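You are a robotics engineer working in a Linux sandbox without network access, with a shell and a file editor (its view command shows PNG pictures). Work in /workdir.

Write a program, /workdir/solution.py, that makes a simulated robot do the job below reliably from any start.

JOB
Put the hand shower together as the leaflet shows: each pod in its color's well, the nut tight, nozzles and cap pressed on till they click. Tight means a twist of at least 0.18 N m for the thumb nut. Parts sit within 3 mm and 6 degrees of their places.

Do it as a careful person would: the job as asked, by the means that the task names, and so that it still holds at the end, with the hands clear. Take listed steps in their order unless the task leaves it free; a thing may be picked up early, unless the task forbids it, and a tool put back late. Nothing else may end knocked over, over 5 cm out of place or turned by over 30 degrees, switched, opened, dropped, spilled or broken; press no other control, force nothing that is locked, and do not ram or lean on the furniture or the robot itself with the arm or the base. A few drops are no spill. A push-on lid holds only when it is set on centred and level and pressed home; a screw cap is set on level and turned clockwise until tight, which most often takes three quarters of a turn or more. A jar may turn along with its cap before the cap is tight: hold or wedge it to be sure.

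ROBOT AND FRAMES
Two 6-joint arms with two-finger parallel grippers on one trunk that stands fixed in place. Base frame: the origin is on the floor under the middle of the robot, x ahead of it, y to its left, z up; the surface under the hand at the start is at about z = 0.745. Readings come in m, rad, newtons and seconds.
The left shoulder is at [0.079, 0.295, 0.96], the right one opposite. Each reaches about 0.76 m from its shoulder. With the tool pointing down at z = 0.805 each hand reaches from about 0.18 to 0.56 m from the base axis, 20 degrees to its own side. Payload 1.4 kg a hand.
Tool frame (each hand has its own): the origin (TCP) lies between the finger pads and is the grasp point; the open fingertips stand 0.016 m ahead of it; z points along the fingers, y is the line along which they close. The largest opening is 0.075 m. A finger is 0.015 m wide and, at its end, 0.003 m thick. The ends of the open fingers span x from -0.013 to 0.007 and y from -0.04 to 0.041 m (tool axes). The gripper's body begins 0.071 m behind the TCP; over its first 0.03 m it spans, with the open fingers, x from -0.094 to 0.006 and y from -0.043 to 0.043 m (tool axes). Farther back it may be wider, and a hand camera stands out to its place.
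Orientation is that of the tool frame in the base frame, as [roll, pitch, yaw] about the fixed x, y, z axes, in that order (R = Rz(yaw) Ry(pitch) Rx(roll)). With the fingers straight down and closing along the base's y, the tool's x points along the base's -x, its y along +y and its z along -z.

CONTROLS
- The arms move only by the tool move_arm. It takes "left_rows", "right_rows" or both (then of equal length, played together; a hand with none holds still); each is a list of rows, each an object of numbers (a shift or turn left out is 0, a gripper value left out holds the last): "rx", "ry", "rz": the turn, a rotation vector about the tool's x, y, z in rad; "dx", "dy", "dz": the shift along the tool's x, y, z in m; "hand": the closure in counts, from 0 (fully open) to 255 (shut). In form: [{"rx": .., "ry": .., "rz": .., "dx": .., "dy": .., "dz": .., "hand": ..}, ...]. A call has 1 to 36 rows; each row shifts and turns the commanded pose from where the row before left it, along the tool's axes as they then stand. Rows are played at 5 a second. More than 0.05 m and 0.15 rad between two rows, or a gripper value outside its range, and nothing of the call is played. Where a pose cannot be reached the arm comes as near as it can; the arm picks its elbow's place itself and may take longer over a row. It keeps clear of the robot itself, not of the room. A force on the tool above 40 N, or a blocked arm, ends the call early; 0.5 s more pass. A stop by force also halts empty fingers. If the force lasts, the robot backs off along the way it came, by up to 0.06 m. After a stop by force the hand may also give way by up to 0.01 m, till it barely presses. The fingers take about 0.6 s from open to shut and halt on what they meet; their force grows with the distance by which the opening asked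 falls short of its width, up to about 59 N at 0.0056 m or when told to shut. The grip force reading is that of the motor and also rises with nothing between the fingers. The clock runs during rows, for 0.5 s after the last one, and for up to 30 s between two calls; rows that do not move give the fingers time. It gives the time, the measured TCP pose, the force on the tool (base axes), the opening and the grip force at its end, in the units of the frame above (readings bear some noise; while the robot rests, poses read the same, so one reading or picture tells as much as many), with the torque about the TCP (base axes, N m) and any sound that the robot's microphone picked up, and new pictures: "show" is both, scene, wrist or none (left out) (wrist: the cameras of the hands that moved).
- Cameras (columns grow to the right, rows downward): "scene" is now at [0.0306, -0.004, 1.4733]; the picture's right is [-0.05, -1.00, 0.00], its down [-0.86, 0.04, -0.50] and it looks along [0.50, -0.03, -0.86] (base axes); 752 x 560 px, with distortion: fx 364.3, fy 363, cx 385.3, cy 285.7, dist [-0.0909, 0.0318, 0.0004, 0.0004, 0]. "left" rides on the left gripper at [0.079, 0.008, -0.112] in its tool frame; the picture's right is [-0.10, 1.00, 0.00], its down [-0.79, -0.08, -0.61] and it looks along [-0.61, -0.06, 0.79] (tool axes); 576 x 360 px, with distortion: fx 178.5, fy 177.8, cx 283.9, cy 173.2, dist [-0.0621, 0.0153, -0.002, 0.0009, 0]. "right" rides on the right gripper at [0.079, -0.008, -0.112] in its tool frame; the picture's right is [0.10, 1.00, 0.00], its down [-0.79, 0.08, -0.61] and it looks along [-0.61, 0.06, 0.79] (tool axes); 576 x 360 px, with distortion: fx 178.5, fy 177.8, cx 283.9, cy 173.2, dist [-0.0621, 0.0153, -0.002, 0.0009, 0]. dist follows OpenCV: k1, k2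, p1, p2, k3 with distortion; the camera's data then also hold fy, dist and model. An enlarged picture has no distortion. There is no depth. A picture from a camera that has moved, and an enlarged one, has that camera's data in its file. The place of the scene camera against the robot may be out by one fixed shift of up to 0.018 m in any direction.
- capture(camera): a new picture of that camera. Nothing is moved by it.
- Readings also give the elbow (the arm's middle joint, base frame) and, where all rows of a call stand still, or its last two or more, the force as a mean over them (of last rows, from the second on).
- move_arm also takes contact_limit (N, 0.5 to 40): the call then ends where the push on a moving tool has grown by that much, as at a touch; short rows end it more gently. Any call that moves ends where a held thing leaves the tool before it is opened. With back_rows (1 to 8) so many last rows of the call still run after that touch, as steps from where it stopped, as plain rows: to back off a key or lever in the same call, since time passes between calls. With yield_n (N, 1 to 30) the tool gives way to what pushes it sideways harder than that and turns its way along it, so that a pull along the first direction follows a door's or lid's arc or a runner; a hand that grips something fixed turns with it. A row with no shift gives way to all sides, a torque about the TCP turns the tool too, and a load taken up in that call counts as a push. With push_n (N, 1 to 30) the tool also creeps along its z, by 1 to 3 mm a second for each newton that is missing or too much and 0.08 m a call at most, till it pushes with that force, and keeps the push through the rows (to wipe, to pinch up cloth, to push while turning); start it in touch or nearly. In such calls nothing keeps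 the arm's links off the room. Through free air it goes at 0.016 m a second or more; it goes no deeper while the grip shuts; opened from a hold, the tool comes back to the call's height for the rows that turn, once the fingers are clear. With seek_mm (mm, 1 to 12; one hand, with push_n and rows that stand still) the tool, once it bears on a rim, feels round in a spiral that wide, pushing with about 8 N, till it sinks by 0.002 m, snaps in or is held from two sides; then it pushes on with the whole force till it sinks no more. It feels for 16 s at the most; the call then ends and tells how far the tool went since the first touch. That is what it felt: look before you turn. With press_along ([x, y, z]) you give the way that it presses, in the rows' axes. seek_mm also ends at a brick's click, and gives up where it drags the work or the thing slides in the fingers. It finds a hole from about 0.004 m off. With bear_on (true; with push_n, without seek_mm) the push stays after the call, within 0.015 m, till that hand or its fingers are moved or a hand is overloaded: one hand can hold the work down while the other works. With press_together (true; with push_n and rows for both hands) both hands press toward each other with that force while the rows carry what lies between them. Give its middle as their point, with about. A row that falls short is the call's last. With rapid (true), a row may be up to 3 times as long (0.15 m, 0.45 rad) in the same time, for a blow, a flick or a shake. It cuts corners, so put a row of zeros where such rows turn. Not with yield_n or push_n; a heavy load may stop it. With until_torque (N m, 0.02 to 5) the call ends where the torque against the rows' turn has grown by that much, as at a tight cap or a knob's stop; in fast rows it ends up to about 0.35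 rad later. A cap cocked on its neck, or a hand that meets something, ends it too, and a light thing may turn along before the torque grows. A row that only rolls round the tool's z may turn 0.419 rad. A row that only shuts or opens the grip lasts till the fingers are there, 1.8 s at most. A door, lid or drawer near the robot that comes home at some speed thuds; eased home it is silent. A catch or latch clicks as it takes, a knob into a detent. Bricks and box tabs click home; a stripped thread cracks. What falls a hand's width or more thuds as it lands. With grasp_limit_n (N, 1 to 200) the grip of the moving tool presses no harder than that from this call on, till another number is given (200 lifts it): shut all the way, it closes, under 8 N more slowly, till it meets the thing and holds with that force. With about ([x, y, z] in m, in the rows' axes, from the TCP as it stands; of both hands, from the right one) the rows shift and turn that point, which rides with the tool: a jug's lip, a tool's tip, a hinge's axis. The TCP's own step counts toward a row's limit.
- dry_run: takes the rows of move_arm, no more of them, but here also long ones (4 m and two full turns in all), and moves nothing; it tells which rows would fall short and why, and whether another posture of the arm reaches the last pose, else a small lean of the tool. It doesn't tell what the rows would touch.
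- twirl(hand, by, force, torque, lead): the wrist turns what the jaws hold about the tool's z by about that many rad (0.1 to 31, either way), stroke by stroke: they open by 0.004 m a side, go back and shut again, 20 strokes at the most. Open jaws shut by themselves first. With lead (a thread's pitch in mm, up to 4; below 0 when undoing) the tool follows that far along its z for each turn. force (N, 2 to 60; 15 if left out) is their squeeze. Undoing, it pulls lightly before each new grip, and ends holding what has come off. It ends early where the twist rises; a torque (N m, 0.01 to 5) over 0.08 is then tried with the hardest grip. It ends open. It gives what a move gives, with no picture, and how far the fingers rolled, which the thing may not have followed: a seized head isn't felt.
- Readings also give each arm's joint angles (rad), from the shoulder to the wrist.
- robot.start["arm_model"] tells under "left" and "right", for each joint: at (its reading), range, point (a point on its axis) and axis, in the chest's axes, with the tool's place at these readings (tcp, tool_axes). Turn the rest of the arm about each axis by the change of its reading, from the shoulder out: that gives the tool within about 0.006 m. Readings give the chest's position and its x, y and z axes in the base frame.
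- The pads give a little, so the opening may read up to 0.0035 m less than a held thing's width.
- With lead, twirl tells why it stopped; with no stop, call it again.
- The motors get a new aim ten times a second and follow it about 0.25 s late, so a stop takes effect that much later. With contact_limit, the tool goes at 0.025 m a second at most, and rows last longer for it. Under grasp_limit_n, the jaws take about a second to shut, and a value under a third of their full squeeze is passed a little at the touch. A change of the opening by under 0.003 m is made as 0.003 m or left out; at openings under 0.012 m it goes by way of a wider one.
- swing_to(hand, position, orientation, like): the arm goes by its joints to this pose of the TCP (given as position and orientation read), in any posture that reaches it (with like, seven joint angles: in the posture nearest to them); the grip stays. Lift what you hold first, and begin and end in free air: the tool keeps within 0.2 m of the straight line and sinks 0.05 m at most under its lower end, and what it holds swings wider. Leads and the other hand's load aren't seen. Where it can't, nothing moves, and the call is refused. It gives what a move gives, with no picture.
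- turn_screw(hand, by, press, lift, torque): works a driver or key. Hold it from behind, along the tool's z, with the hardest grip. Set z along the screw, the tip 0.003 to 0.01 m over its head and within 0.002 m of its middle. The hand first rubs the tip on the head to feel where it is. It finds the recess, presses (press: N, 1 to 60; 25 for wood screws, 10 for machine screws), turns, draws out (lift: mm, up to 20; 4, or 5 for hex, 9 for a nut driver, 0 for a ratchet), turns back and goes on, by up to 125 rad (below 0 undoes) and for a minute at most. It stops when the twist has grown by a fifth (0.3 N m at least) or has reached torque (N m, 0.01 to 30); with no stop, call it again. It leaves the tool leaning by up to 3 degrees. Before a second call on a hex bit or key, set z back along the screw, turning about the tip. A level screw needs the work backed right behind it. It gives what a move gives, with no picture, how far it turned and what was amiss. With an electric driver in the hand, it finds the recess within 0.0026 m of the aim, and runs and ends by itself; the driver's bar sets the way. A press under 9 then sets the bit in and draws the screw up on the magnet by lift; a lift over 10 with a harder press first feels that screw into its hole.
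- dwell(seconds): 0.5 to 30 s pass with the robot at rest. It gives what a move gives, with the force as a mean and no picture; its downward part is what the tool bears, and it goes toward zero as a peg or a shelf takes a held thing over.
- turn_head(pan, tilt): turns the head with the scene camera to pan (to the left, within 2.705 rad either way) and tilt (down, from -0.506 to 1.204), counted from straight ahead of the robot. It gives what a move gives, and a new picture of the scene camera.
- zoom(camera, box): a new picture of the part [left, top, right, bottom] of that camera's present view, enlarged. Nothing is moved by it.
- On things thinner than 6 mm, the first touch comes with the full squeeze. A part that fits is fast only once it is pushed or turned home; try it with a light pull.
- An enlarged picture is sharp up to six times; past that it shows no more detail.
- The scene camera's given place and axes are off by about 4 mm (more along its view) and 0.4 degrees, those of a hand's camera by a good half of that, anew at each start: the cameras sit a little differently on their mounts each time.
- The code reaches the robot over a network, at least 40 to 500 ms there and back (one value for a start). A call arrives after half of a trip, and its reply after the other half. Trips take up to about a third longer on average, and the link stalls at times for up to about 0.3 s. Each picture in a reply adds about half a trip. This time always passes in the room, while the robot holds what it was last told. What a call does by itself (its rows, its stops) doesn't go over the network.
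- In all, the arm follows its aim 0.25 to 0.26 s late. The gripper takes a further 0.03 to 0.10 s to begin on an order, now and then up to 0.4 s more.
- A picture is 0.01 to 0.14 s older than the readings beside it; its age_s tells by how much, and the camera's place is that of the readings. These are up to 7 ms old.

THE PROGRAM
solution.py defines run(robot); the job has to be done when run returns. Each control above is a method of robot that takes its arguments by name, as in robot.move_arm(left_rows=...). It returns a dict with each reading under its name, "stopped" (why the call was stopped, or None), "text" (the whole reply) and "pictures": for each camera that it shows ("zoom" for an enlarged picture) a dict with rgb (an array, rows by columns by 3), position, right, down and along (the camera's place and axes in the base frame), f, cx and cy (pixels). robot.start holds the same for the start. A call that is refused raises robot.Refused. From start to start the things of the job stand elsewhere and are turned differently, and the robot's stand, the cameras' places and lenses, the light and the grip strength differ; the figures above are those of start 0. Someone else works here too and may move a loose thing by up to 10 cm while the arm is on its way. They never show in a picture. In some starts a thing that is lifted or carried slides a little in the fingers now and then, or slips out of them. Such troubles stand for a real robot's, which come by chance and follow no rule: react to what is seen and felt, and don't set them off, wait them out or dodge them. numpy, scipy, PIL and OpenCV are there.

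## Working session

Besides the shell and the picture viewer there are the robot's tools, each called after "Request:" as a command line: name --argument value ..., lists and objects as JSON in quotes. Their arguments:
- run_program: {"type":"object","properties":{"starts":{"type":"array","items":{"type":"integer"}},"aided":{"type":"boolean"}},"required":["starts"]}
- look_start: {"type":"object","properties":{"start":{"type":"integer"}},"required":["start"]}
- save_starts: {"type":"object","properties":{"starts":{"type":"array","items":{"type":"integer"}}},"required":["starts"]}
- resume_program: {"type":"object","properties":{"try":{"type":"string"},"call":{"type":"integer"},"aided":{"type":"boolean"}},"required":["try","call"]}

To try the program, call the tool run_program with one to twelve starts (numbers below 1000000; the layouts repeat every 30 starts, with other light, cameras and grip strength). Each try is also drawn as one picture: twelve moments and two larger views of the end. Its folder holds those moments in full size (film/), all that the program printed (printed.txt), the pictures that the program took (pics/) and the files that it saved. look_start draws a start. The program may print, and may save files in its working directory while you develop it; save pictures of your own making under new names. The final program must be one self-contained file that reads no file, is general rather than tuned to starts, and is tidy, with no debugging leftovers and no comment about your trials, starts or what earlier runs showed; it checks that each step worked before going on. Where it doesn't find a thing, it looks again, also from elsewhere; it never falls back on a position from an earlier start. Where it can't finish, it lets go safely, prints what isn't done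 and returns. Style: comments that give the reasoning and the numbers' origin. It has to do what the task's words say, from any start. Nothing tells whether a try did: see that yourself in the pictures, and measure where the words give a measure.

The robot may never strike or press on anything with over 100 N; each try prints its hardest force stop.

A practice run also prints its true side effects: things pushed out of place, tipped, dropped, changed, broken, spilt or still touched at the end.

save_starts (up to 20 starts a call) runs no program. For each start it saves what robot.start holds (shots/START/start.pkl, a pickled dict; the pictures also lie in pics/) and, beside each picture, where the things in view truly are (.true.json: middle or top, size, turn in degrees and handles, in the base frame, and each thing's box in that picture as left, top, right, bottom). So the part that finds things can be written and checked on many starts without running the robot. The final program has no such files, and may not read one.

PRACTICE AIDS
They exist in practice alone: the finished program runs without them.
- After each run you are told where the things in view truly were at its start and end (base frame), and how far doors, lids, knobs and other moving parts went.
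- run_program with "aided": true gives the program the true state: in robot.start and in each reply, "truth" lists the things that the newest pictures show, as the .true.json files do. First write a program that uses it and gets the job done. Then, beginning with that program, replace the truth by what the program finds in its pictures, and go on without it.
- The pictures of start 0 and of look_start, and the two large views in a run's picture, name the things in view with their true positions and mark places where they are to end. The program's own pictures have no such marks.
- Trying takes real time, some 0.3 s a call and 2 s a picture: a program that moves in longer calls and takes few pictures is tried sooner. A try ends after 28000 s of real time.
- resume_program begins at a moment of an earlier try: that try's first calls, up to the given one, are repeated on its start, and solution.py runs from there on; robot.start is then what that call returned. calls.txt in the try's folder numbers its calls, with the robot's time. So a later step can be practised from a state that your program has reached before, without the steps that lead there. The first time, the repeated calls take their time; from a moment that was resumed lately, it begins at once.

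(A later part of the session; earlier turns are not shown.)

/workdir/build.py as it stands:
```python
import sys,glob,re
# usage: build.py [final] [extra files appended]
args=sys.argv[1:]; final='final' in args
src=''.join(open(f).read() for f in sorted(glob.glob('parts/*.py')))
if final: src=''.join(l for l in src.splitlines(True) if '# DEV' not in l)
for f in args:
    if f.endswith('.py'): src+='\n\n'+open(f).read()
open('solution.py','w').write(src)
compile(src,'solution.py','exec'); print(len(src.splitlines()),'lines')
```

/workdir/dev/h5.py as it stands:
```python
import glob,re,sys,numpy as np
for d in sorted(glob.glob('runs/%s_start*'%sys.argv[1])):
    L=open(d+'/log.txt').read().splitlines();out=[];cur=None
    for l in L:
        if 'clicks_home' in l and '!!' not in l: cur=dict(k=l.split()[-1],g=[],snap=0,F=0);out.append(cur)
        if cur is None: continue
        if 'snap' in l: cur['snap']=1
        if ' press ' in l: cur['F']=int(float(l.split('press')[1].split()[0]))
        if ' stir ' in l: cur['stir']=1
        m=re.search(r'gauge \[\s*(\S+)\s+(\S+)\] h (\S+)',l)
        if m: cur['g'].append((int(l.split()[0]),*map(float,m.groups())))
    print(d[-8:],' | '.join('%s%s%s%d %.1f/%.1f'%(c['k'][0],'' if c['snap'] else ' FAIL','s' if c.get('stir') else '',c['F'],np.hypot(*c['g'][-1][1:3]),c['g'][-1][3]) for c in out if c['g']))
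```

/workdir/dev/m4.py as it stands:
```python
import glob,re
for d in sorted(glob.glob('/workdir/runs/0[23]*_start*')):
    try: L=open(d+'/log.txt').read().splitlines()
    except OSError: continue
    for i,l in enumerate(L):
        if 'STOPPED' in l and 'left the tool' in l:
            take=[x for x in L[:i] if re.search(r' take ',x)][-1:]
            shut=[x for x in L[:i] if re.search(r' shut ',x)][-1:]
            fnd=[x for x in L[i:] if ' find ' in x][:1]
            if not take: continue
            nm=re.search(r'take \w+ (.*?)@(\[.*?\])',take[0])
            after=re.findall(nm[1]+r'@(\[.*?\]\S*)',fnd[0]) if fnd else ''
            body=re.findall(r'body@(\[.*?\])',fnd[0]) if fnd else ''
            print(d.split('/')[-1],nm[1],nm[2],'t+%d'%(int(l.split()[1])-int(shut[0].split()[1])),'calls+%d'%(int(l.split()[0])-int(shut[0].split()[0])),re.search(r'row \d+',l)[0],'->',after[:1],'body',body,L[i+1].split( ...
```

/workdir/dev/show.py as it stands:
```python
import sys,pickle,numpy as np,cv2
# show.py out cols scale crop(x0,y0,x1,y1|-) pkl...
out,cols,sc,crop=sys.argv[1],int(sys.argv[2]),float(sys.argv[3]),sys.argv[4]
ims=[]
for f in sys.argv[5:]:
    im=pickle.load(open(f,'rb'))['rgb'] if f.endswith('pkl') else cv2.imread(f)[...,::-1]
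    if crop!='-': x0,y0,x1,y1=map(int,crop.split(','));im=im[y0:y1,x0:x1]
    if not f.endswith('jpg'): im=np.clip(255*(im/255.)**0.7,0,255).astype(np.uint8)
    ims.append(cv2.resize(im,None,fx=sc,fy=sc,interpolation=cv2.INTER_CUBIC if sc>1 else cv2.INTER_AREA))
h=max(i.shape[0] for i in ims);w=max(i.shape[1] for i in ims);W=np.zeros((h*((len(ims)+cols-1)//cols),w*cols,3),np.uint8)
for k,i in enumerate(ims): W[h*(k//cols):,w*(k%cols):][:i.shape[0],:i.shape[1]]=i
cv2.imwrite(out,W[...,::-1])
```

```bash
cd /workdir && python3 build.py dev/trace.py && rm -rf old/parts_c14 && cp -r parts old/parts_c14 && df -h /workdir | tail -1
```

```text
2213 lines
/dev/vda        252G   16G   66G  19% /
```

Request:
run_program --starts '[193,195,196,198,199,201,204,205,206,207,209,210]'

```text
start 193: the program ran to its end; ended at 1146 s after 630 calls; force stops 0; side effects: none; picture: runs/041_start193/film.png
truly, at the start (base frame, m): hand shower body middle [0.556, -0.128, 0.783], turned -84.0 degrees; white filter pod middle [0.346, 0.224, 0.758], turned 38.0 degrees; black filter pod middle [0.467, 0.115, 0.758], turned -30.0 degrees; orange filter pod middle [0.433, -0.004, 0.758], turned 13.0 degrees; spacer ring middle [0.588, 0.172, 0.754], turned -78.0 degrees; spreader plate middle [0.533, 0.335, 0.754], turned -71.0 degrees; rotor middle [0.349, 0.105, 0.752], turned -156.0 degrees; face plate middle [0.575, -0.368, 0.76], turned -19.0 degrees; spray nozzle middle [0.424, -0.295, 0.754], turned 124.0 degrees; spray nozzle middle [0.682, -0.262, 0.754], turned 174.0 degrees; spray nozzle middle [0.669, -0.14, 0.754], turned -33.0 degrees; spray nozzle middle [0.668, 0.03, 0.754], turned 97.0 degrees; thumb nut middle [0.385, -0.078, 0.754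], turned -57.0 degrees; center cap middle [0.426, -0.41, 0.752], turned 37.0 degrees
truly, at the end (base frame, m): hand shower body middle [0.368, -0.097, 0.783], turned -79.0 degrees; white filter pod middle [0.381, -0.019, 0.764], turned 40.0 degrees; black filter pod middle [0.335, -0.003, 0.764], turned -60.0 degrees; orange filter pod middle [0.345, -0.051, 0.764], turned -30.0 degrees; spacer ring middle [0.354, -0.025, 0.771], turned -50.0 degrees; spreader plate middle [0.353, -0.024, 0.786], turned -130.0 degrees; rotor middle [0.352, -0.024, 0.787], turned -167.0 degrees; face plate middle [0.354, -0.024, 0.796], turned 12.0 degrees; spray nozzle middle [0.347, 0.01, 0.801], turned -177.0 degrees; spray nozzle middle [0.388, -0.017, 0.802], turned -143.0 degrees; spray nozzle middle [0.361, -0.059, 0.802], turned -64.0 degrees; spray nozzle middle [0.319, -0.031, 0.801], turned -8.0 degrees; thumb nut middle [0.354, -0.024, 0.82], turned -72.0 degrees; center cap middle [0.354, -0.024, 0.831], turned 97.0 degrees; glass shade middle [0.42, -0.695, 0.775], turned -73.0 degrees
Trouble: the nozzle is not where it was.
The hand shower is assembled.

start 195: the program ran to its end; ended at 1215 s after 562 calls; force stops 0; side effects: none; picture: runs/041_start195/film.png
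truly, at the start (base frame, m): hand shower body middle [0.628, -0.197, 0.783], turned -86.0 degrees; white filter pod middle [0.45, 0.258, 0.758], turned 3.0 degrees; black filter pod middle [0.42, -0.263, 0.758], turned -46.0 degrees; orange filter pod middle [0.344, -0.14, 0.758], turned 121.0 degrees; spacer ring middle [0.548, 0.117, 0.754], turned -45.0 degrees; spreader plate middle [0.384, 0.088, 0.754], turned -25.0 degrees; rotor middle [0.35, -0.07, 0.752], turned 76.0 degrees; face plate middle [0.642, -0.413, 0.76], turned 91.0 degrees; spray nozzle middle [0.53, 0.002, 0.754], turned 161.0 degrees; spray nozzle middle [0.424, -0.122, 0.754], turned -81.0 degrees; spray nozzle middle [0.475, -0.557, 0.754], turned -83.0 degrees; spray nozzle middle [0.47, -0.273, 0.754], turned 110.0 degrees; thumb nut middle [0.5, -0.219, 0.754], turned -100.0 degrees; center cap middle [0.441, -0.169, 0.752], turned -152.0 degrees
truly, at the end (base frame, m): hand shower body middle [0.41, -0.036, 0.783], turned -61.0 degrees; white filter pod middle [0.398, 0.042, 0.764], turned 32.0 degrees; black filter pod middle [0.349, 0.043, 0.764], turned 76.0 degrees; orange filter pod middle [0.373, 0.001, 0.764], turned -179.0 degrees; spacer ring middle [0.374, 0.028, 0.771], turned -118.0 degrees; spreader plate middle [0.373, 0.028, 0.786], turned -25.0 degrees; rotor middle [0.373, 0.029, 0.787], turned 168.0 degrees; face plate middle [0.374, 0.029, 0.796], turned 122.0 degrees; spray nozzle middle [0.403, 0.047, 0.802], turned 146.0 degrees; spray nozzle middle [0.355, 0.058, 0.801], turned 40.0 degrees; spray nozzle middle [0.392, -0.001, 0.801], turned -6.0 degrees; spray nozzle middle [0.344, 0.01, 0.801], turned 140.0 degrees; thumb nut middle [0.374, 0.029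, 0.82], turned 0.0 degrees; center cap middle [0.374, 0.029, 0.831], turned 134.0 degrees
Trouble: the spreader plate is not where it was.
The hand shower is assembled.

start 196: the program ran to its end; ended at 1276 s after 567 calls; force stops 0; side effects: none; picture: runs/041_start196/film.png
truly, at the start (base frame, m): hand shower body middle [0.476, -0.092, 0.783], turned -95.0 degrees; white filter pod middle [0.313, 0.211, 0.758], turned -116.0 degrees; black filter pod middle [0.589, 0.036, 0.758], turned 141.0 degrees; orange filter pod middle [0.54, 0.187, 0.758], turned 31.0 degrees; spacer ring middle [0.419, 0.148, 0.754], turned -178.0 degrees; spreader plate middle [0.351, 0.303, 0.754], turned -74.0 degrees; rotor middle [0.487, 0.374, 0.752], turned 64.0 degrees; face plate middle [0.617, -0.374, 0.76], turned -131.0 degrees; spray nozzle middle [0.304, -0.093, 0.754], turned -121.0 degrees; spray nozzle middle [0.355, -0.008, 0.754], turned -4.0 degrees; spray nozzle middle [0.354, -0.39, 0.754], turned 127.0 degrees; spray nozzle middle [0.349, -0.262, 0.754], turned -15.0 degrees; thumb nut middle [0.431, -0.399, 0.754], turned 17.0 degrees; center cap middle [0.396, -0.286, 0.752], turned -29.0 degrees
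truly, at the end (base frame, m): hand shower body middle [0.353, -0.072, 0.783], turned -95.0 degrees; white filter pod middle [0.388, 0.0, 0.764], turned -88.0 degrees; black filter pod middle [0.348, 0.027, 0.764], turned 96.0 degrees; orange filter pod middle [0.344, -0.021, 0.764], turned 32.0 degrees; spacer ring middle [0.36, 0.002, 0.771], turned 118.0 degrees; spreader plate middle [0.36, 0.002, 0.786], turned -119.0 degrees; rotor middle [0.36, 0.001, 0.787], turned 17.0 degrees; face plate middle [0.36, 0.002, 0.796], turned -95.0 degrees; spray nozzle middle [0.325, 0.005, 0.802], turned -119.0 degrees; spray nozzle middle [0.362, 0.037, 0.801], turned -3.0 degrees; spray nozzle middle [0.395, -0.001, 0.802], turned -173.0 degrees; spray nozzle middle [0.357, -0.033, 0.802], turned 60.0 degrees; thumb nut middle [0.359, 0.002, 0.82], turned 51.0 degrees; center cap middle [0.359, 0.002, 0.831], turned 16.0 degrees; glass shade middle [0.37, -0.695, 0.775], turned -73.0 degrees
Trouble: the nozzle is not where it was.
The hand shower is assembled.

start 198: the program ran to its end; ended at 975 s after 496 calls; force stops 0; side effects: none; picture: runs/041_start198/film.png
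truly, at the start (base frame, m): hand shower body middle [0.513, -0.092, 0.783], turned -56.0 degrees; white filter pod middle [0.318, 0.249, 0.758], turned -145.0 degrees; black filter pod middle [0.442, 0.107, 0.758], turned -139.0 degrees; orange filter pod middle [0.4, 0.296, 0.758], turned 50.0 degrees; spacer ring middle [0.571, 0.242, 0.754], turned 98.0 degrees; spreader plate middle [0.575, 0.396, 0.754], turned -179.0 degrees; rotor middle [0.323, -0.028, 0.752], turned 0.0 degrees; face plate middle [0.493, -0.342, 0.76], turned 31.0 degrees; spray nozzle middle [0.338, 0.136, 0.754], turned 180.0 degrees; spray nozzle middle [0.338, -0.288, 0.754], turned -174.0 degrees; spray nozzle middle [0.313, -0.225, 0.754], turned -25.0 degrees; spray nozzle middle [0.388, -0.277, 0.754], turned 95.0 degrees; thumb nut middle [0.288, -0.298, 0.754], turned -126.0 degrees; center cap middle [0.309, -0.101, 0.752], turned -151.0 degrees
truly, at the end (base frame, m): hand shower body middle [0.381, -0.058, 0.783], turned -57.0 degrees; white filter pod middle [0.364, 0.02, 0.764], turned -117.0 degrees; black filter pod middle [0.316, 0.018, 0.764], turned -140.0 degrees; orange filter pod middle [0.342, -0.023, 0.764], turned -42.0 degrees; spacer ring middle [0.341, 0.005, 0.771], turned 109.0 degrees; spreader plate middle [0.341, 0.006, 0.786], turned -135.0 degrees; rotor middle [0.34, 0.006, 0.787], turned 0.0 degrees; face plate middle [0.341, 0.005, 0.796], turned 34.0 degrees; spray nozzle middle [0.37, 0.024, 0.802], turned -167.0 degrees; spray nozzle middle [0.36, -0.024, 0.802], turned -143.0 degrees; spray nozzle middle [0.322, 0.034, 0.802], turned 111.0 degrees; spray nozzle middle [0.312, -0.014, 0.802], turned 125.0 degrees; thumb nut middle [0.341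, 0.005, 0.82], turned -101.0 degrees; center cap middle [0.341, 0.005, 0.831], turned -92.0 degrees; glass shade middle [0.37, -0.695, 0.775], turned -73.0 degrees
The hand shower is assembled.

start 199: the program ran to its end; ended at 1264 s after 652 calls; force stops 0; side effects: none; picture: runs/041_start199/film.png
truly, at the start (base frame, m): hand shower body middle [0.536, -0.056, 0.783], turned -87.0 degrees; white filter pod middle [0.371, -0.113, 0.758], turned 153.0 degrees; black filter pod middle [0.382, 0.117, 0.758], turned -2.0 degrees; orange filter pod middle [0.305, 0.27, 0.758], turned -38.0 degrees; spacer ring middle [0.589, 0.173, 0.754], turned -70.0 degrees; spreader plate middle [0.576, 0.389, 0.754], turned -96.0 degrees; rotor middle [0.444, 0.297, 0.752], turned 24.0 degrees; face plate middle [0.657, -0.338, 0.76], turned -161.0 degrees; spray nozzle middle [0.381, -0.199, 0.754], turned 32.0 degrees; spray nozzle middle [0.66, -0.146, 0.754], turned -120.0 degrees; spray nozzle middle [0.387, 0.046, 0.754], turned 37.0 degrees; spray nozzle middle [0.354, -0.015, 0.754], turned -123.0 degrees; thumb nut middle [0.489, -0.23, 0.754], turned 93.0 degrees; center cap middle [0.288, -0.086, 0.752], turned -158.0 degrees; glass shade middle [0.37, -0.645, 0.775], turned -73.0 degrees; glass shade middle [0.545, -0.585, 0.775], turned -90.0 degrees
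truly, at the end (base frame, m): hand shower body middle [0.306, -0.092, 0.783], turned -89.0 degrees; white filter pod middle [0.333, -0.017, 0.764], turned 139.0 degrees; black filter pod middle [0.291, 0.006, 0.764], turned -33.0 degrees; orange filter pod middle [0.291, -0.042, 0.764], turned -128.0 degrees; spacer ring middle [0.305, -0.018, 0.771], turned -173.0 degrees; spreader plate middle [0.305, -0.017, 0.786], turned -135.0 degrees; rotor middle [0.305, -0.017, 0.787], turned -41.0 degrees; face plate middle [0.305, -0.017, 0.796], turned -89.0 degrees; spray nozzle middle [0.306, -0.052, 0.801], turned 106.0 degrees; spray nozzle middle [0.34, -0.017, 0.802], turned -90.0 degrees; spray nozzle middle [0.304, 0.017, 0.801], turned -7.0 degrees; spray nozzle middle [0.27, -0.018, 0.801], turned -110.0 degrees; thumb nut middle [0.305, -0.018, 0.82], turned 113.0 degrees; center cap middle [0.305, -0.018, 0.831], turned -159.0 degrees; glass shade middle [0.37, -0.645, 0.775], turned -73.0 degrees
Trouble: the left arm fell short.
Trouble: stopped in row 12 (left hand): the held thing left the tool; the commanded pose is now the measured one.
Trouble: stopped in row 7 (left hand): the held thing left the tool; the commanded pose is now the measured one.
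Trouble: the face plate is not where it was.
The hand shower is assembled.

start 201: the program ran to its end; ended at 1154 s after 517 calls; force stops 0; side effects: none; picture: runs/041_start201/film.png
truly, at the start (base frame, m): hand shower body middle [0.479, 0.037, 0.783], turned -87.0 degrees; white filter pod middle [0.481, 0.245, 0.758], turned -149.0 degrees; black filter pod middle [0.353, -0.191, 0.758], turned 12.0 degrees; orange filter pod middle [0.265, -0.037, 0.758], turned 113.0 degrees; spacer ring middle [0.561, 0.363, 0.754], turned 29.0 degrees; spreader plate middle [0.33, 0.16, 0.754], turned 166.0 degrees; rotor middle [0.41, 0.259, 0.752], turned -146.0 degrees; face plate middle [0.485, -0.307, 0.76], turned -175.0 degrees; spray nozzle middle [0.301, -0.16, 0.754], turned 6.0 degrees; spray nozzle middle [0.303, 0.277, 0.754], turned -80.0 degrees; spray nozzle middle [0.54, -0.152, 0.754], turned 11.0 degrees; spray nozzle middle [0.492, -0.153, 0.754], turned -59.0 degrees; thumb nut middle [0.579, -0.042, 0.754], turned -127.0 degrees; center cap middle [0.576, -0.097, 0.752], turned 83.0 degrees; glass shade middle [0.32, -0.645, 0.775], turned -73.0 degrees; glass shade middle [0.495, -0.585, 0.775], turned -90.0 degrees
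truly, at the end (base frame, m): hand shower body middle [0.367, -0.044, 0.783], turned -72.0 degrees; white filter pod middle [0.37, 0.036, 0.764], turned -133.0 degrees; black filter pod middle [0.322, 0.046, 0.764], turned 113.0 degrees; orange filter pod middle [0.337, -0.001, 0.764], turned 130.0 degrees; spacer ring middle [0.343, 0.027, 0.771], turned -88.0 degrees; spreader plate middle [0.343, 0.028, 0.786], turned 151.0 degrees; rotor middle [0.343, 0.027, 0.787], turned -176.0 degrees; face plate middle [0.343, 0.027, 0.796], turned -160.0 degrees; spray nozzle middle [0.376, 0.039, 0.801], turned -59.0 degrees; spray nozzle middle [0.311, 0.015, 0.801], turned 165.0 degrees; spray nozzle middle [0.355, -0.006, 0.801], turned 39.0 degrees; spray nozzle middle [0.332, 0.06, 0.802], turned 46.0 degrees; thumb nut middle [0.344, 0.027, 0.82], turned -124.0 degrees; center cap middle [0.344, 0.027, 0.831], turned 131.0 degrees; glass shade middle [0.32, -0.645, 0.775], turned -73.0 degrees; glass shade middle [0.495, -0.585, 0.775], turned -90.0 degrees
The hand shower is assembled.

start 204: the program ran to its end; ended at 1063 s after 509 calls; force stops 0; side effects: none; picture: runs/041_start204/film.png
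truly, at the start (base frame, m): hand shower body middle [0.5, -0.14, 0.783], turned 94.0 degrees; white filter pod middle [0.423, 0.245, 0.758], turned -139.0 degrees; black filter pod middle [0.269, 0.299, 0.758], turned -137.0 degrees; orange filter pod middle [0.47, 0.335, 0.758], turned -52.0 degrees; spacer ring middle [0.479, 0.07, 0.754], turned -85.0 degrees; spreader plate middle [0.313, 0.167, 0.754], turned -28.0 degrees; rotor middle [0.296, -0.201, 0.752], turned -108.0 degrees; face plate middle [0.389, -0.365, 0.76], turned -123.0 degrees; spray nozzle middle [0.322, 0.029, 0.754], turned -171.0 degrees; spray nozzle middle [0.301, -0.136, 0.754], turned 24.0 degrees; spray nozzle middle [0.39, -0.089, 0.754], turned -2.0 degrees; spray nozzle middle [0.625, -0.364, 0.754], turned -16.0 degrees; thumb nut middle [0.263, -0.323, 0.754], turned -65.0 degrees; center cap middle [0.285, -0.071, 0.752], turned 47.0 degrees
truly, at the end (base frame, m): hand shower body middle [0.376, 0.067, 0.783], turned 71.0 degrees; white filter pod middle [0.325, 0.006, 0.764], turned -156.0 degrees; black filter pod middle [0.357, -0.03, 0.764], turned 132.0 degrees; orange filter pod middle [0.372, 0.015, 0.764], turned -38.0 degrees; spacer ring middle [0.352, -0.004, 0.771], turned -88.0 degrees; spreader plate middle [0.351, -0.004, 0.786], turned -45.0 degrees; rotor middle [0.351, -0.003, 0.787], turned -96.0 degrees; face plate middle [0.352, -0.003, 0.796], turned -22.0 degrees; spray nozzle middle [0.339, -0.036, 0.802], turned 157.0 degrees; spray nozzle middle [0.384, -0.016, 0.802], turned 9.0 degrees; spray nozzle middle [0.319, 0.01, 0.802], turned 73.0 degrees; spray nozzle middle [0.365, 0.029, 0.802], turned 44.0 degrees; thumb nut middle [0.352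, -0.003, 0.82], turned -38.0 degrees; center cap middle [0.352, -0.003, 0.831], turned 92.0 degrees; glass shade middle [0.32, -0.745, 0.775], turned -73.0 degrees
The hand shower is assembled.

start 205: the program ran to its end; ended at 1192 s after 580 calls; force stops 0; side effects: none; picture: runs/041_start205/film.png
truly, at the start (base frame, m): hand shower body middle [0.546, 0.057, 0.783], turned -76.0 degrees; white filter pod middle [0.378, 0.326, 0.758], turned 95.0 degrees; black filter pod middle [0.546, -0.123, 0.758], turned 70.0 degrees; orange filter pod middle [0.387, 0.015, 0.758], turned -170.0 degrees; spacer ring middle [0.629, 0.311, 0.754], turned 57.0 degrees; spreader plate middle [0.653, 0.465, 0.754], turned -91.0 degrees; rotor middle [0.445, 0.284, 0.752], turned -177.0 degrees; face plate middle [0.752, -0.257, 0.76], turned -116.0 degrees; spray nozzle middle [0.385, 0.243, 0.754], turned 83.0 degrees; spray nozzle middle [0.461, -0.231, 0.754], turned 171.0 degrees; spray nozzle middle [0.404, 0.159, 0.754], turned -171.0 degrees; spray nozzle middle [0.368, -0.271, 0.754], turned -34.0 degrees; thumb nut middle [0.508, -0.24, 0.754], turned -92.0 degrees; center cap middle [0.412, -0.092, 0.752], turned 7.0 degrees; glass shade middle [0.42, -0.595, 0.775], turned -73.0 degrees; glass shade middle [0.595, -0.535, 0.775], turned -90.0 degrees
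truly, at the end (base frame, m): hand shower body middle [0.354, -0.047, 0.783], turned -93.0 degrees; white filter pod middle [0.386, 0.026, 0.764], turned 80.0 degrees; black filter pod middle [0.345, 0.053, 0.764], turned -113.0 degrees; orange filter pod middle [0.343, 0.004, 0.764], turned 113.0 degrees; spacer ring middle [0.358, 0.028, 0.771], turned -74.0 degrees; spreader plate middle [0.358, 0.028, 0.786], turned -152.0 degrees; face plate middle [0.358, 0.027, 0.796], turned -91.0 degrees; spray nozzle middle [0.359, 0.062, 0.802], turned 84.0 degrees; spray nozzle middle [0.323, 0.028, 0.802], turned 155.0 degrees; spray nozzle middle [0.393, 0.027, 0.801], turned 174.0 degrees; spray nozzle middle [0.358, -0.008, 0.802], turned 41.0 degrees; thumb nut middle [0.358, 0.027, 0.82], turned -64.0 degrees; center cap middle [0.358, 0.027, 0.831], turned 23.0 degrees; glass shade middle [0.42, -0.595, 0.775], turned -73.0 degrees
Trouble: the face plate is not where it was.
The hand shower is assembled.

start 206: the program ran to its end; ended at 1167 s after 568 calls; force stops 0; side effects: none; picture: runs/041_start206/film.png
truly, at the start (base frame, m): hand shower body middle [0.524, -0.146, 0.783], turned -87.0 degrees; white filter pod middle [0.395, 0.143, 0.758], turned 73.0 degrees; black filter pod middle [0.344, 0.131, 0.758], turned 108.0 degrees; orange filter pod middle [0.543, 0.355, 0.758], turned 10.0 degrees; spacer ring middle [0.513, 0.066, 0.754], turned 170.0 degrees; spreader plate middle [0.595, 0.218, 0.754], turned -128.0 degrees; rotor middle [0.412, 0.227, 0.752], turned -179.0 degrees; face plate middle [0.566, -0.403, 0.76], turned 141.0 degrees; spray nozzle middle [0.291, -0.08, 0.754], turned 157.0 degrees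; spray nozzle middle [0.309, -0.267, 0.754], turned -64.0 degrees; spray nozzle middle [0.644, -0.165, 0.754], turned 1.0 degrees; spray nozzle middle [0.314, -0.369, 0.754], turned 149.0 degrees; thumb nut middle [0.317, -0.43, 0.754], turned -151.0 degrees; center cap middle [0.443, -0.463, 0.752], turned -33.0 degrees
truly, at the end (base frame, m): hand shower body middle [0.359, -0.063, 0.783], turned -87.0 degrees; white filter pod middle [0.383, 0.013, 0.764], turned 105.0 degrees; black filter pod middle [0.34, 0.034, 0.764], turned 79.0 degrees; orange filter pod middle [0.343, -0.014, 0.764], turned -169.0 degrees; spacer ring middle [0.355, 0.011, 0.771], turned 99.0 degrees; rotor middle [0.355, 0.01, 0.787], turned 149.0 degrees; face plate middle [0.355, 0.011, 0.796], turned 89.0 degrees; spray nozzle middle [0.39, 0.011, 0.801], turned -173.0 degrees; spray nozzle middle [0.355, 0.046, 0.802], turned 56.0 degrees; spray nozzle middle [0.32, 0.012, 0.802], turned -29.0 degrees; spray nozzle middle [0.355, -0.024, 0.801], turned -106.0 degrees; thumb nut middle [0.355, 0.011, 0.82], turned -90.0 degrees; center cap middle [0.355, 0.011, 0.831], turned 42.0 degrees; glass shade middle [0.37, -0.745, 0.775], turned -73.0 degrees
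Trouble: the thumb nut is not in the fingers.
The hand shower is assembled.

start 207: the program ran to its end; ended at 1294 s after 602 calls; force stops 0; side effects: none; picture: runs/041_start207/film.png
truly, at the start (base frame, m): hand shower body middle [0.518, -0.031, 0.783], turned -85.0 degrees; white filter pod middle [0.385, 0.0, 0.758], turned -119.0 degrees; black filter pod middle [0.581, 0.357, 0.758], turned -166.0 degrees; orange filter pod middle [0.458, 0.359, 0.758], turned 55.0 degrees; spacer ring middle [0.549, 0.212, 0.754], turned -139.0 degrees; spreader plate middle [0.322, 0.142, 0.754], turned -91.0 degrees; rotor middle [0.356, 0.268, 0.752], turned 21.0 degrees; face plate middle [0.695, -0.31, 0.76], turned 20.0 degrees; spray nozzle middle [0.413, -0.124, 0.754], turned -18.0 degrees; spray nozzle middle [0.518, -0.232, 0.754], turned 99.0 degrees; spray nozzle middle [0.465, -0.207, 0.754], turned 151.0 degrees; spray nozzle middle [0.575, -0.203, 0.754], turned 78.0 degrees; thumb nut middle [0.318, -0.15, 0.754], turned 111.0 degrees; center cap middle [0.426, -0.27, 0.752], turned -18.0 degrees; glass shade middle [0.37, -0.645, 0.775], turned -73.0 degrees; glass shade middle [0.545, -0.585, 0.775], turned -90.0 degrees
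truly, at the end (base frame, m): hand shower body middle [0.352, -0.085, 0.783], turned -87.0 degrees; white filter pod middle [0.376, -0.009, 0.764], turned -74.0 degrees; orange filter pod middle [0.336, -0.035, 0.764], turned -67.0 degrees; spacer ring middle [0.348, -0.01, 0.771], turned -147.0 degrees; spreader plate middle [0.348, -0.01, 0.786], turned -108.0 degrees; rotor middle [0.348, -0.01, 0.787], turned -26.0 degrees; face plate middle [0.348, -0.01, 0.796], turned 93.0 degrees; spray nozzle middle [0.346, 0.025, 0.802], turned 28.0 degrees; spray nozzle middle [0.35, -0.045, 0.802], turned 40.0 degrees; spray nozzle middle [0.313, -0.012, 0.802], turned 145.0 degrees; spray nozzle middle [0.383, -0.008, 0.802], turned -147.0 degrees; thumb nut middle [0.348, -0.01, 0.82], turned -153.0 degrees; center cap middle [0.348, -0.01, 0.831], turned 26.0 degrees; glass shade middle [0.37, -0.645, 0.775], turned -73.0 degrees
Trouble: stopped in row 7 (left hand): the held thing left the tool; the commanded pose is now the measured one.
The hand shower is assembled.

start 209: the program ran to its end; ended at 1155 s after 597 calls; force stops 0; side effects: none; picture: runs/041_start209/film.png
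truly, at the start (base frame, m): hand shower body middle [0.56, -0.093, 0.783], turned -97.0 degrees; white filter pod middle [0.746, 0.23, 0.758], turned 4.0 degrees; black filter pod middle [0.497, 0.323, 0.758], turned -44.0 degrees; orange filter pod middle [0.35, 0.169, 0.758], turned 103.0 degrees; spacer ring middle [0.522, 0.125, 0.754], turned 88.0 degrees; spreader plate middle [0.396, 0.283, 0.754], turned 147.0 degrees; rotor middle [0.409, 0.02, 0.752], turned 132.0 degrees; face plate middle [0.495, -0.339, 0.76], turned -92.0 degrees; spray nozzle middle [0.655, 0.079, 0.754], turned -68.0 degrees; spray nozzle middle [0.406, -0.232, 0.754], turned -124.0 degrees; spray nozzle middle [0.443, -0.436, 0.754], turned -5.0 degrees; spray nozzle middle [0.396, -0.324, 0.754], turned 69.0 degrees; thumb nut middle [0.337, -0.052, 0.754], turned 155.0 degrees; center cap middle [0.334, -0.206, 0.752], turned -56.0 degrees
truly, at the end (base frame, m): hand shower body middle [0.376, -0.038, 0.783], turned -75.0 degrees; white filter pod middle [0.383, 0.041, 0.764], turned 29.0 degrees; black filter pod middle [0.337, 0.053, 0.764], turned -84.0 degrees; orange filter pod middle [0.35, 0.006, 0.764], turned 33.0 degrees; spacer ring middle [0.357, 0.034, 0.771], turned 20.0 degrees; spreader plate middle [0.356, 0.033, 0.786], turned 108.0 degrees; rotor middle [0.356, 0.033, 0.787], turned 157.0 degrees; face plate middle [0.357, 0.033, 0.796], turned 17.0 degrees; spray nozzle middle [0.368, 0.0, 0.801], turned -79.0 degrees; spray nozzle middle [0.324, 0.023, 0.802], turned -113.0 degrees; spray nozzle middle [0.347, 0.067, 0.801], turned 159.0 degrees; spray nozzle middle [0.39, 0.044, 0.802], turned 38.0 degrees; thumb nut middle [0.357, 0.033, 0.82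], turned -172.0 degrees; center cap middle [0.357, 0.033, 0.831], turned -25.0 degrees; glass shade middle [0.42, -0.695, 0.775], turned -73.0 degrees
The hand shower is assembled.

start 210: the program ran to its end; ended at 1128 s after 565 calls; force stops 0; side effects: none; picture: runs/041_start210/film.png
truly, at the start (base frame, m): hand shower body middle [0.51, -0.078, 0.783], turned -82.0 degrees; white filter pod middle [0.305, 0.011, 0.758], turned -67.0 degrees; black filter pod middle [0.409, 0.202, 0.758], turned 65.0 degrees; orange filter pod middle [0.331, 0.173, 0.758], turned 130.0 degrees; spacer ring middle [0.6, 0.205, 0.754], turned 47.0 degrees; spreader plate middle [0.655, 0.383, 0.754], turned -4.0 degrees; rotor middle [0.378, 0.436, 0.752], turned -178.0 degrees; face plate middle [0.427, -0.378, 0.76], turned -101.0 degrees; spray nozzle middle [0.325, -0.051, 0.754], turned 175.0 degrees; spray nozzle middle [0.339, -0.186, 0.754], turned 107.0 degrees; spray nozzle middle [0.289, -0.168, 0.754], turned 170.0 degrees; spray nozzle middle [0.65, -0.096, 0.754], turned 117.0 degrees; thumb nut middle [0.307, -0.102, 0.754], turned -84.0 degrees; center cap middle [0.68, -0.296, 0.752], turned -70.0 degrees
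truly, at the end (base frame, m): hand shower body middle [0.399, -0.048, 0.783], turned -81.0 degrees; white filter pod middle [0.415, 0.03, 0.764], turned -66.0 degrees; black filter pod middle [0.371, 0.048, 0.764], turned 35.0 degrees; orange filter pod middle [0.378, 0.0, 0.764], turned 55.0 degrees; spacer ring middle [0.388, 0.025, 0.771], turned -72.0 degrees; rotor middle [0.388, 0.027, 0.787], turned 122.0 degrees; face plate middle [0.388, 0.026, 0.796], turned 10.0 degrees; spray nozzle middle [0.354, 0.02, 0.802], turned 99.0 degrees; spray nozzle middle [0.423, 0.032, 0.802], turned 46.0 degrees; spray nozzle middle [0.394, -0.009, 0.802], turned 97.0 degrees; spray nozzle middle [0.382, 0.06, 0.802], turned 56.0 degrees; thumb nut middle [0.388, 0.026, 0.82], turned -129.0 degrees; center cap middle [0.388, 0.026, 0.831], turned -100.0 degrees; glass shade middle [0.37, -0.645, 0.775], turned -73.0 degrees
Trouble: the nozzle is not where it was.
The hand shower is assembled.
```

```bash
cd /workdir; ./py dev/h5.py 041 2>&1 | tail -15 | cut -c1-200; for d in runs/041_*; do echo $d $(grep "roll .* twist" $d/log.txt | tail -1 | cut -c10-60); done; for d in runs/041_*; do grep -B4 "PRINT Trouble" $d/log.txt | grep -v "!! \(take\|assemble\|ferry\|place\)" | cut -c1-210 | sed "s/^/${d: -3} /"; done; python3 dev/m4.py | tail -3
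```

```text
start193 n14 0.2/54.3 | n14 0.4/53.9 | n14 0.4/53.8 | n14 0.2/54.7 | c8 0.4/81.3
start195 n14 0.0/55.4 | n14 1.0/54.1 | n19 0.6/54.0 | n14 0.4/54.8 | c8 0.3/80.0
start196 n14 0.1/53.7 | n14 0.4/54.4 | n14 0.7/54.2 | n14 0.8/54.0 | c14 0.5/78.3
start198 n14 0.4/54.4 | n14 0.4/53.0 | n14 0.8/54.2 | n14 0.4/55.0 | c14 0.7/80.8
start199 n19 0.5/53.9 | n14 0.6/54.5 | n14 0.5/53.5 | n14 0.7/53.6 | c8 0.4/78.7
start201 ns19 0.6/53.6 | n14 0.4/54.5 | n14 0.8/53.6 | n14 0.8/52.8 | c14 0.1/78.6
start204 n14 0.8/53.3 | n14 0.5/54.5 | n14 0.7/54.7 | n14 0.2/54.6 | c14 0.9/80.7
start205 n19 0.4/54.7 | n19 0.2/54.2 | n19 0.6/54.5 | n19 0.4/54.4 | c8 1.0/81.6
start206 n14 0.4/54.7 | n14 0.8/54.3 | n19 0.4/54.3 | n14 0.3/54.1 | c14 0.4/78.5
start207 n14 0.7/54.2 | n FAILs0 3.0/53.6 | n FAIL23 0.0/50.2 | n19 0.2/53.7 | n14 0.6/53.5 | n19 0.5/54.0 | c14 0.8/78.6
start209 n14 0.5/54.1 | n14 0.6/54.4 | n14 0.4/53.8 | n14 0.5/54.5 | c8 0.9/81.3
start210 n14 0.6/54.1 | n14 0.5/54.4 | n14 1.1/52.2 | n14 0.6/53.8 | c14 1.0/81.3
runs/041_start193 roll 0 twist 0.33 h 65.7 turned 6.12 tcp[345.3
runs/041_start195 roll 37 twist 0.30 h 65.8 turned 6.02 tcp[381.
runs/041_start196 roll -1 twist 0.30 h 65.7 turned 6.13 tcp[361.
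runs/041_start198 roll 0 twist 0.39 h 65.8 turned 6.12 tcp[349.3
runs/041_start199 roll 30 twist 0.32 h 65.7 turned 6.04 tcp[320.
runs/041_start201 roll 5 twist 0.32 h 65.7 turned 6.11 tcp[353.0
runs/041_start204 roll 31 twist 0.35 h 65.7 turned 6.04 tcp[357.
runs/041_start205 roll 24 twist 0.30 h 65.9 turned 6.06 tcp[362.
runs/041_start206 roll 12 twist 0.30 h 65.9 turned 6.09 tcp[351.
runs/041_start207 roll 18 twist 0.33 h 65.7 turned 6.07 tcp[351.
runs/041_start209 roll 18 twist 0.35 h 65.8 turned 6.07 tcp[355.
runs/041_start210 roll 24 twist 0.32 h 65.9 turned 6.06 tcp[385.
193 431   794     measure nozzle q0.19 dx [ 1.2 -0.7 -0.0 -0.4  0.2 -1.2  0.0 -0.0  0.0] at [666.7  25.2] -0.0 err [-11.0  16.3  -5.2   5.8   0.6  -1.1]
193 431   794  PRINT Trouble: the nozzle is not where it was.
195  29    59     !! approach Trouble('the spreader plate is not where it was')
195  29    59  PRINT Trouble: the spreader plate is not where it was.
196 504  1136     measure nozzle q0.13 dx [-2.1  0.7  0.0  1.5 -0.6  0.8 -0.0  0.0  0.0] at [ 350.3 -403.2] -0.0 err [ -0.4 -12.4  -4.5   2.8  -0.5  -1.9]
196 504  1136    !! approach Trouble('the nozzle is not where it was')
196 504  1136  PRINT Trouble: the nozzle is not where it was.
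199  78   137     TEXT move_arm ["left hand out of reach, approached as far as the arm can: row 1 (row 1: the arm would meet the robot's body; short by 0.007 m and 0.017 rad)"] []
199  79   138    !! move Stopped('the left arm fell short')
199  79   138   !! put Stopped('the left arm fell short')
199  79   138  PRINT Trouble: the left arm fell short.
199 --
199 245   430    STOPPED stopped in row 12 (left hand): the held thing left the tool; the commanded pose is now the measured one
199 245   430    TEXT move_arm ['stopped in row 12 (left hand): the held thing left the tool; the commanded pose is now the measured one'] []
199 246   431   !! travel Stopped('stopped in row 12 (left hand): the held thing left the tool; the commanded pose is now the measured one')
199 246   431  PRINT Trouble: stopped in row 12 (left hand): the held thing left the tool; the commanded pose is now the measured one.
199 --
199 266   470     TEXT move_arm ['stopped in row 7 (left hand): the held thing left the tool; the commanded pose is now the measured one'] []
199 267   470    !! move Stopped('stopped in row 7 (left hand): the held thing left the tool; the commanded pose is now the measured one')
199 267   470  PRINT Trouble: stopped in row 7 (left hand): the held thing left the tool; the commanded pose is now the measured one.
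199 --
199 331   586     !! approach Trouble('the face plate is not where it was')
199 331   586  PRINT Trouble: the face plate is not where it was.
205 293   536     measure face plate q0.22 dx [ 2.4  5.9 -1.8 -0.5 -3.3 -7.1  0.6  0.2  0.6] at [501.5 241.2] 105.0 err [  7.7 -12.1  -5.4   5.8  -2.3   0.8]
205 293   536    !! put Trouble('the face plate is not where it was')
205 293   536  PRINT Trouble: the face plate is not where it was.
206 342   683   measure body q0.66 dx [ 0.2  0.3 -0.0 -0.0 -0.0  0.1  0.0  0.0  0.0] at [353.7  10.2] -89.7 err [-0.1  4.5 -6.3  1.4  1.1 -0.0]
206 342   683   inspect thumb nut q0.62 [-0.0  0.1 -0.0  0.0] model h 67.9
206 343   687   shut tcp[353.1   8.7  93.9] F[-0.3 -0.3  0.1] Mz 0.05 w 14.7
206 343   687  !! tighten Trouble('the thumb nut is not in the fingers')
206 343   687  PRINT Trouble: the thumb nut is not in the fingers.
207 160   308     TEXT move_arm ['stopped in row 7 (left hand): the held thing left the tool; the commanded pose is now the measured one'] []
207 161   309    !! move Stopped('stopped in row 7 (left hand): the held thing left the tool; the commanded pose is now the measured one')
207 161   309  PRINT Trouble: stopped in row 7 (left hand): the held thing left the tool; the commanded pose is now the measured one.
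210 406   798     measure nozzle q0.13 dx [-1.5  2.8  0.0  1.7 -3.1  3.5 -0.0 -0.1 -0.0] at [ 292.6 -172.7] -0.0 err [ 6.5 -8.8 -4.2  3.2 -1.6 -1.1]
210 406   798    !! approach Trouble('the nozzle is not where it was')
210 406   798  PRINT Trouble: the nozzle is not where it was.
034_start192 spacer ring [567.3 223.3] t+5 calls+3 row 6 -> ['[553.1 238.6]'] body ['[403.2 -23.3]'] 
034_start192 face plate [ 468.3 -391.9] t+1 calls+1 row 5 -> ['[ 464.6 -398.8]'] body ['[403.2 -24.1]'] 
036_start5 nozzle [442.4 141.6] t+2 calls+1 row 6 -> ['[ 262.9 -479.7]'] body ['[433.4 -15.9]'] 
```

```bash
cd /workdir && awk '$1>=338 && $1<=343' runs/041_start206/log.txt | cut -c1-170; echo; awk '$1>=72 && $1<=79' runs/041_start199/log.txt | cut -c1-200; echo; awk '$1>=284 && $1<=305' runs/041_start205/log.txt | cut -c1-190; echo;  awk '$1>=421 && $1<=442' runs/041_start193/log.txt | cut -c1-190; ./py dev/show.py v/a.png 4 0.62 - runs/041_start205/fit/293.jpg runs/041_start193/fit/431.jpg runs/041_start199/fit/331.jpg runs/041_start206/fit/342.jpg
```

```text
338   673     roll -105 twist -0.01 h 67.9 turned 4.08 tcp[352.8  10.4  90.5] F[ 2.1 -3.0  3.2] Mz 0.06 w 26.0
342   683   measure body q0.66 dx [ 0.2  0.3 -0.0 -0.0 -0.0  0.1  0.0  0.0  0.0] at [353.7  10.2] -89.7 err [-0.1  4.5 -6.3  1.4  1.1 -0.0]
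342   683   inspect thumb nut q0.62 [-0.0  0.1 -0.0  0.0] model h 67.9
343   687   shut tcp[353.1   8.7  93.9] F[-0.3 -0.3  0.1] Mz 0.05 w 14.7
343   687  !! tighten Trouble('the thumb nut is not in the fingers')
343   687  PRINT Trouble: the thumb nut is not in the fingers.
343   687  withdraw

 72   128    shut tcp[544.0  19.4  43.7] F[ 1.9 -2.0  0.6] Mz 0.01 w 7.8
 73   130    move to [544.0  19.4  88.7] tcp[532.1  26.2  64.9] foot[532.8  28.1  21.1] lean 4.0 F[ 0.8 -0.7 -3.8] Mz -0.01 w 7.8
 74   130    feel q0.63 dx [-0.0 -0.1  0.1 -0.1  0.1  0.1] grip [14.9 -0.0 41.3]
 74   130   put left T[320.0 -30.0]/0
 75   134    travel left to [316.7 -30.1  98.8] tcp[311.7 -22.2  89.0] foot[313.8 -20.3  45.1] lean 2.9 F[ 0.7 -2.5 -3.3] Mz 0.01 w 7.8
 76   134    feel q0.61 dx [ 0.0  0.0 -0.1 -0.0  0.0  0.0] grip [14.9 -0.0 41.3]
 77   136    move to [316.7 -30.1  51.8] tcp[311.2 -24.0  48.3] foot[313.6 -22.6   4.5] lean 1.9 F[-0.9  2.1  1.1] Mz -0.09 w 7.8
 78   137     TEXT move_arm ["left hand out of reach, approached as far as the arm can: row 1 (row 1: the arm would meet the robot's body; short by 0.007 m and 0.017 rad)"] []
 79   138    !! move Stopped('the left arm fell short')
 79   138   !! put Stopped('the left arm fell short')
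 79   138  !! place_body Stopped('the left arm fell short')
 79   138  PRINT Trouble: the left arm fell short.
 79   138  withdraw

284   520     move to [ 758.5 -263.1   76.9] tcp[ 754.3 -262.6   65.8] foot[ 761.3 -262.1   33.8] lean 1.3 F[ 0.5 -0.5 -1.3] Mz 0.05 w 24.5
285   520     feel q0.58 dx [ 0.4 -0.1  1.0  0.2 -0.1  0.1] grip [19.9 -0.1 27.4]
285   520    put right T[500.0 235.0]/0
286   528     travel right to [494.3 229.0  82.8] tcp[490.1 224.3  78.0] foot[495.4 229.8  45.1] lean 1.2 F[-2.9 -3.9 -1.1] Mz -0.04 w 24.5
287   528     feel q0.70 dx [ 0.1 -0.0 -0.1  0.1  0.0  0.1] grip [20.0 -0.1 27.3]
288   530     move to [494.3 229.1  40.8] tcp[491.6 228.9  42.9] foot[497.1 234.7  10.0] lean 0.4 F[-4.7 -4.8  1.7] Mz -0.02 w 24.5
289   532     move to [494.3 229.1  27.8] tcp[495.6 234.6  41.9] foot[501.6 241.4   9.3] lean 1.6 F[-1.7 -2.1  2.8] Mz 0.04 w 24.5
292   536     move to [494.9 236.4  68.0] tcp[493.9 235.7  65.2] F[-1.7 -3.0 -1.1] Mz 0.02 w 33.6
293   536     measure face plate q0.22 dx [ 2.4  5.9 -1.8 -0.5 -3.3 -7.1  0.6  0.2  0.6] at [501.5 241.2] 105.0 err [  7.7 -12.1  -5.4   5.8  -2.3   0.8]
293   536    !! put Trouble('the face plate is not where it was')
293   536   !! ferry Trouble('the face plate is not where it was')
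293   536  !! assemble Trouble('the face plate is not where it was')
293   536  PRINT Trouble: the face plate is not where it was.
293   536  withdraw
296   541   move to [494.8 236.9 120.0] tcp[495.5 236.7 116.1] F[ 1.0  1.6 -1.0] Mz 0.01 w 42.6
296   541  survey
305   552   find  8 body@[366.6  26.3] face plate@[515.9 225.6] cap@[421.2 -93.3] nozzle@[ 376.5 -275.0] thumb nut@[ 518.4 -243.1] nozzle@[395.3 244.9] nozzle@[414.0 159.9] nozzle@[ 471.1 -2
305   552  assemble
305   552   take left face plate@[515.9 225.6] (-0.7275,0,1)
305   552    approach left face plate@[515.9 225.6] [516.8 225.2  37.0]

421   777     measure nozzle q0.58 dx [ 0.9 -0.2 -0.0 -2.8  0.5 -1.5 -0.1 -0.0 -0.1] at [664.0  26.8] -0.0 err [-9.8 15.6 -5.2  5.9  0.5 -1.1]
422   780     move to [659.5  28.1  24.9] tcp[660.1  28.8  32.8] F[-0.5  0.2  0.0] Mz -0.01 w 36.0
423   780     measure nozzle q0.71 dx [ 0.2 -0.2 -0.0 -0.2  0.2  0.9 -0.1  0.0  0.0] at [664.1  26.5] -0.0 err [-9.9 15.8 -4.3  5.8  0.6 -1.1]
424   782     move to [659.1  28.1  20.4] tcp[656.3  30.5  18.1] F[ 0.1  0.0 -0.5] Mz -0.02 w 36.0
425   782     measure nozzle q0.59 dx [ 1.1 -0.4 -0.0 -0.5  0.2 -0.6  0.0 -0.0 -0.0] at [665.2  26.1] -0.0 err [-10.4  16.0  -4.9   5.9   0.6  -1.1]
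426   786     inch [ 3.9 -2.5] tcp[663.7  26.3  30.7] F[ 3.1 -1.3  0.4] Mz -0.01 w 36.0
427   788     move to [660.8  27.3  21.4] tcp[660.7  28.2  19.8] F[ 3.2 -1.5  0.1] Mz 0.00 w 36.0
428   788     measure nozzle q0.59 dx [ 1.4 -0.9 -0.0 -0.5  0.3 -0.3 -0.0 -0.0  0.0] at [666.7  25.2] -0.0 err [-11.0  16.3  -5.2   5.8   0.6  -1.1]
429   792     inch [ 2.1 -1.8] tcp[667.8  24.8  39.1] F[-4.9  2.5  0.8] Mz 0.03 w 36.0
430   794     move to [662.1  26.5  21.8] tcp[669.2  23.8  30.7] F[-1.4  1.4  1.7] Mz -0.06 w 36.0
431   794     measure nozzle q0.19 dx [ 1.2 -0.7 -0.0 -0.4  0.2 -1.2  0.0 -0.0  0.0] at [666.7  25.2] -0.0 err [-11.0  16.3  -5.2   5.8   0.6  -1.1]
431   794    !! take Trouble('the nozzle is not where it was')
431   794   !! ferry Trouble('the nozzle is not where it was')
431   794  !! assemble Trouble('the nozzle is not where it was')
431   794  PRINT Trouble: the nozzle is not where it was.
431   794  withdraw
434   799   move to [652.4  31.9 120.8] tcp[651.0  33.2 117.3] F[ 4.2 -1.1  0.8] Mz 0.03 w 45.0
434   799  survey
```

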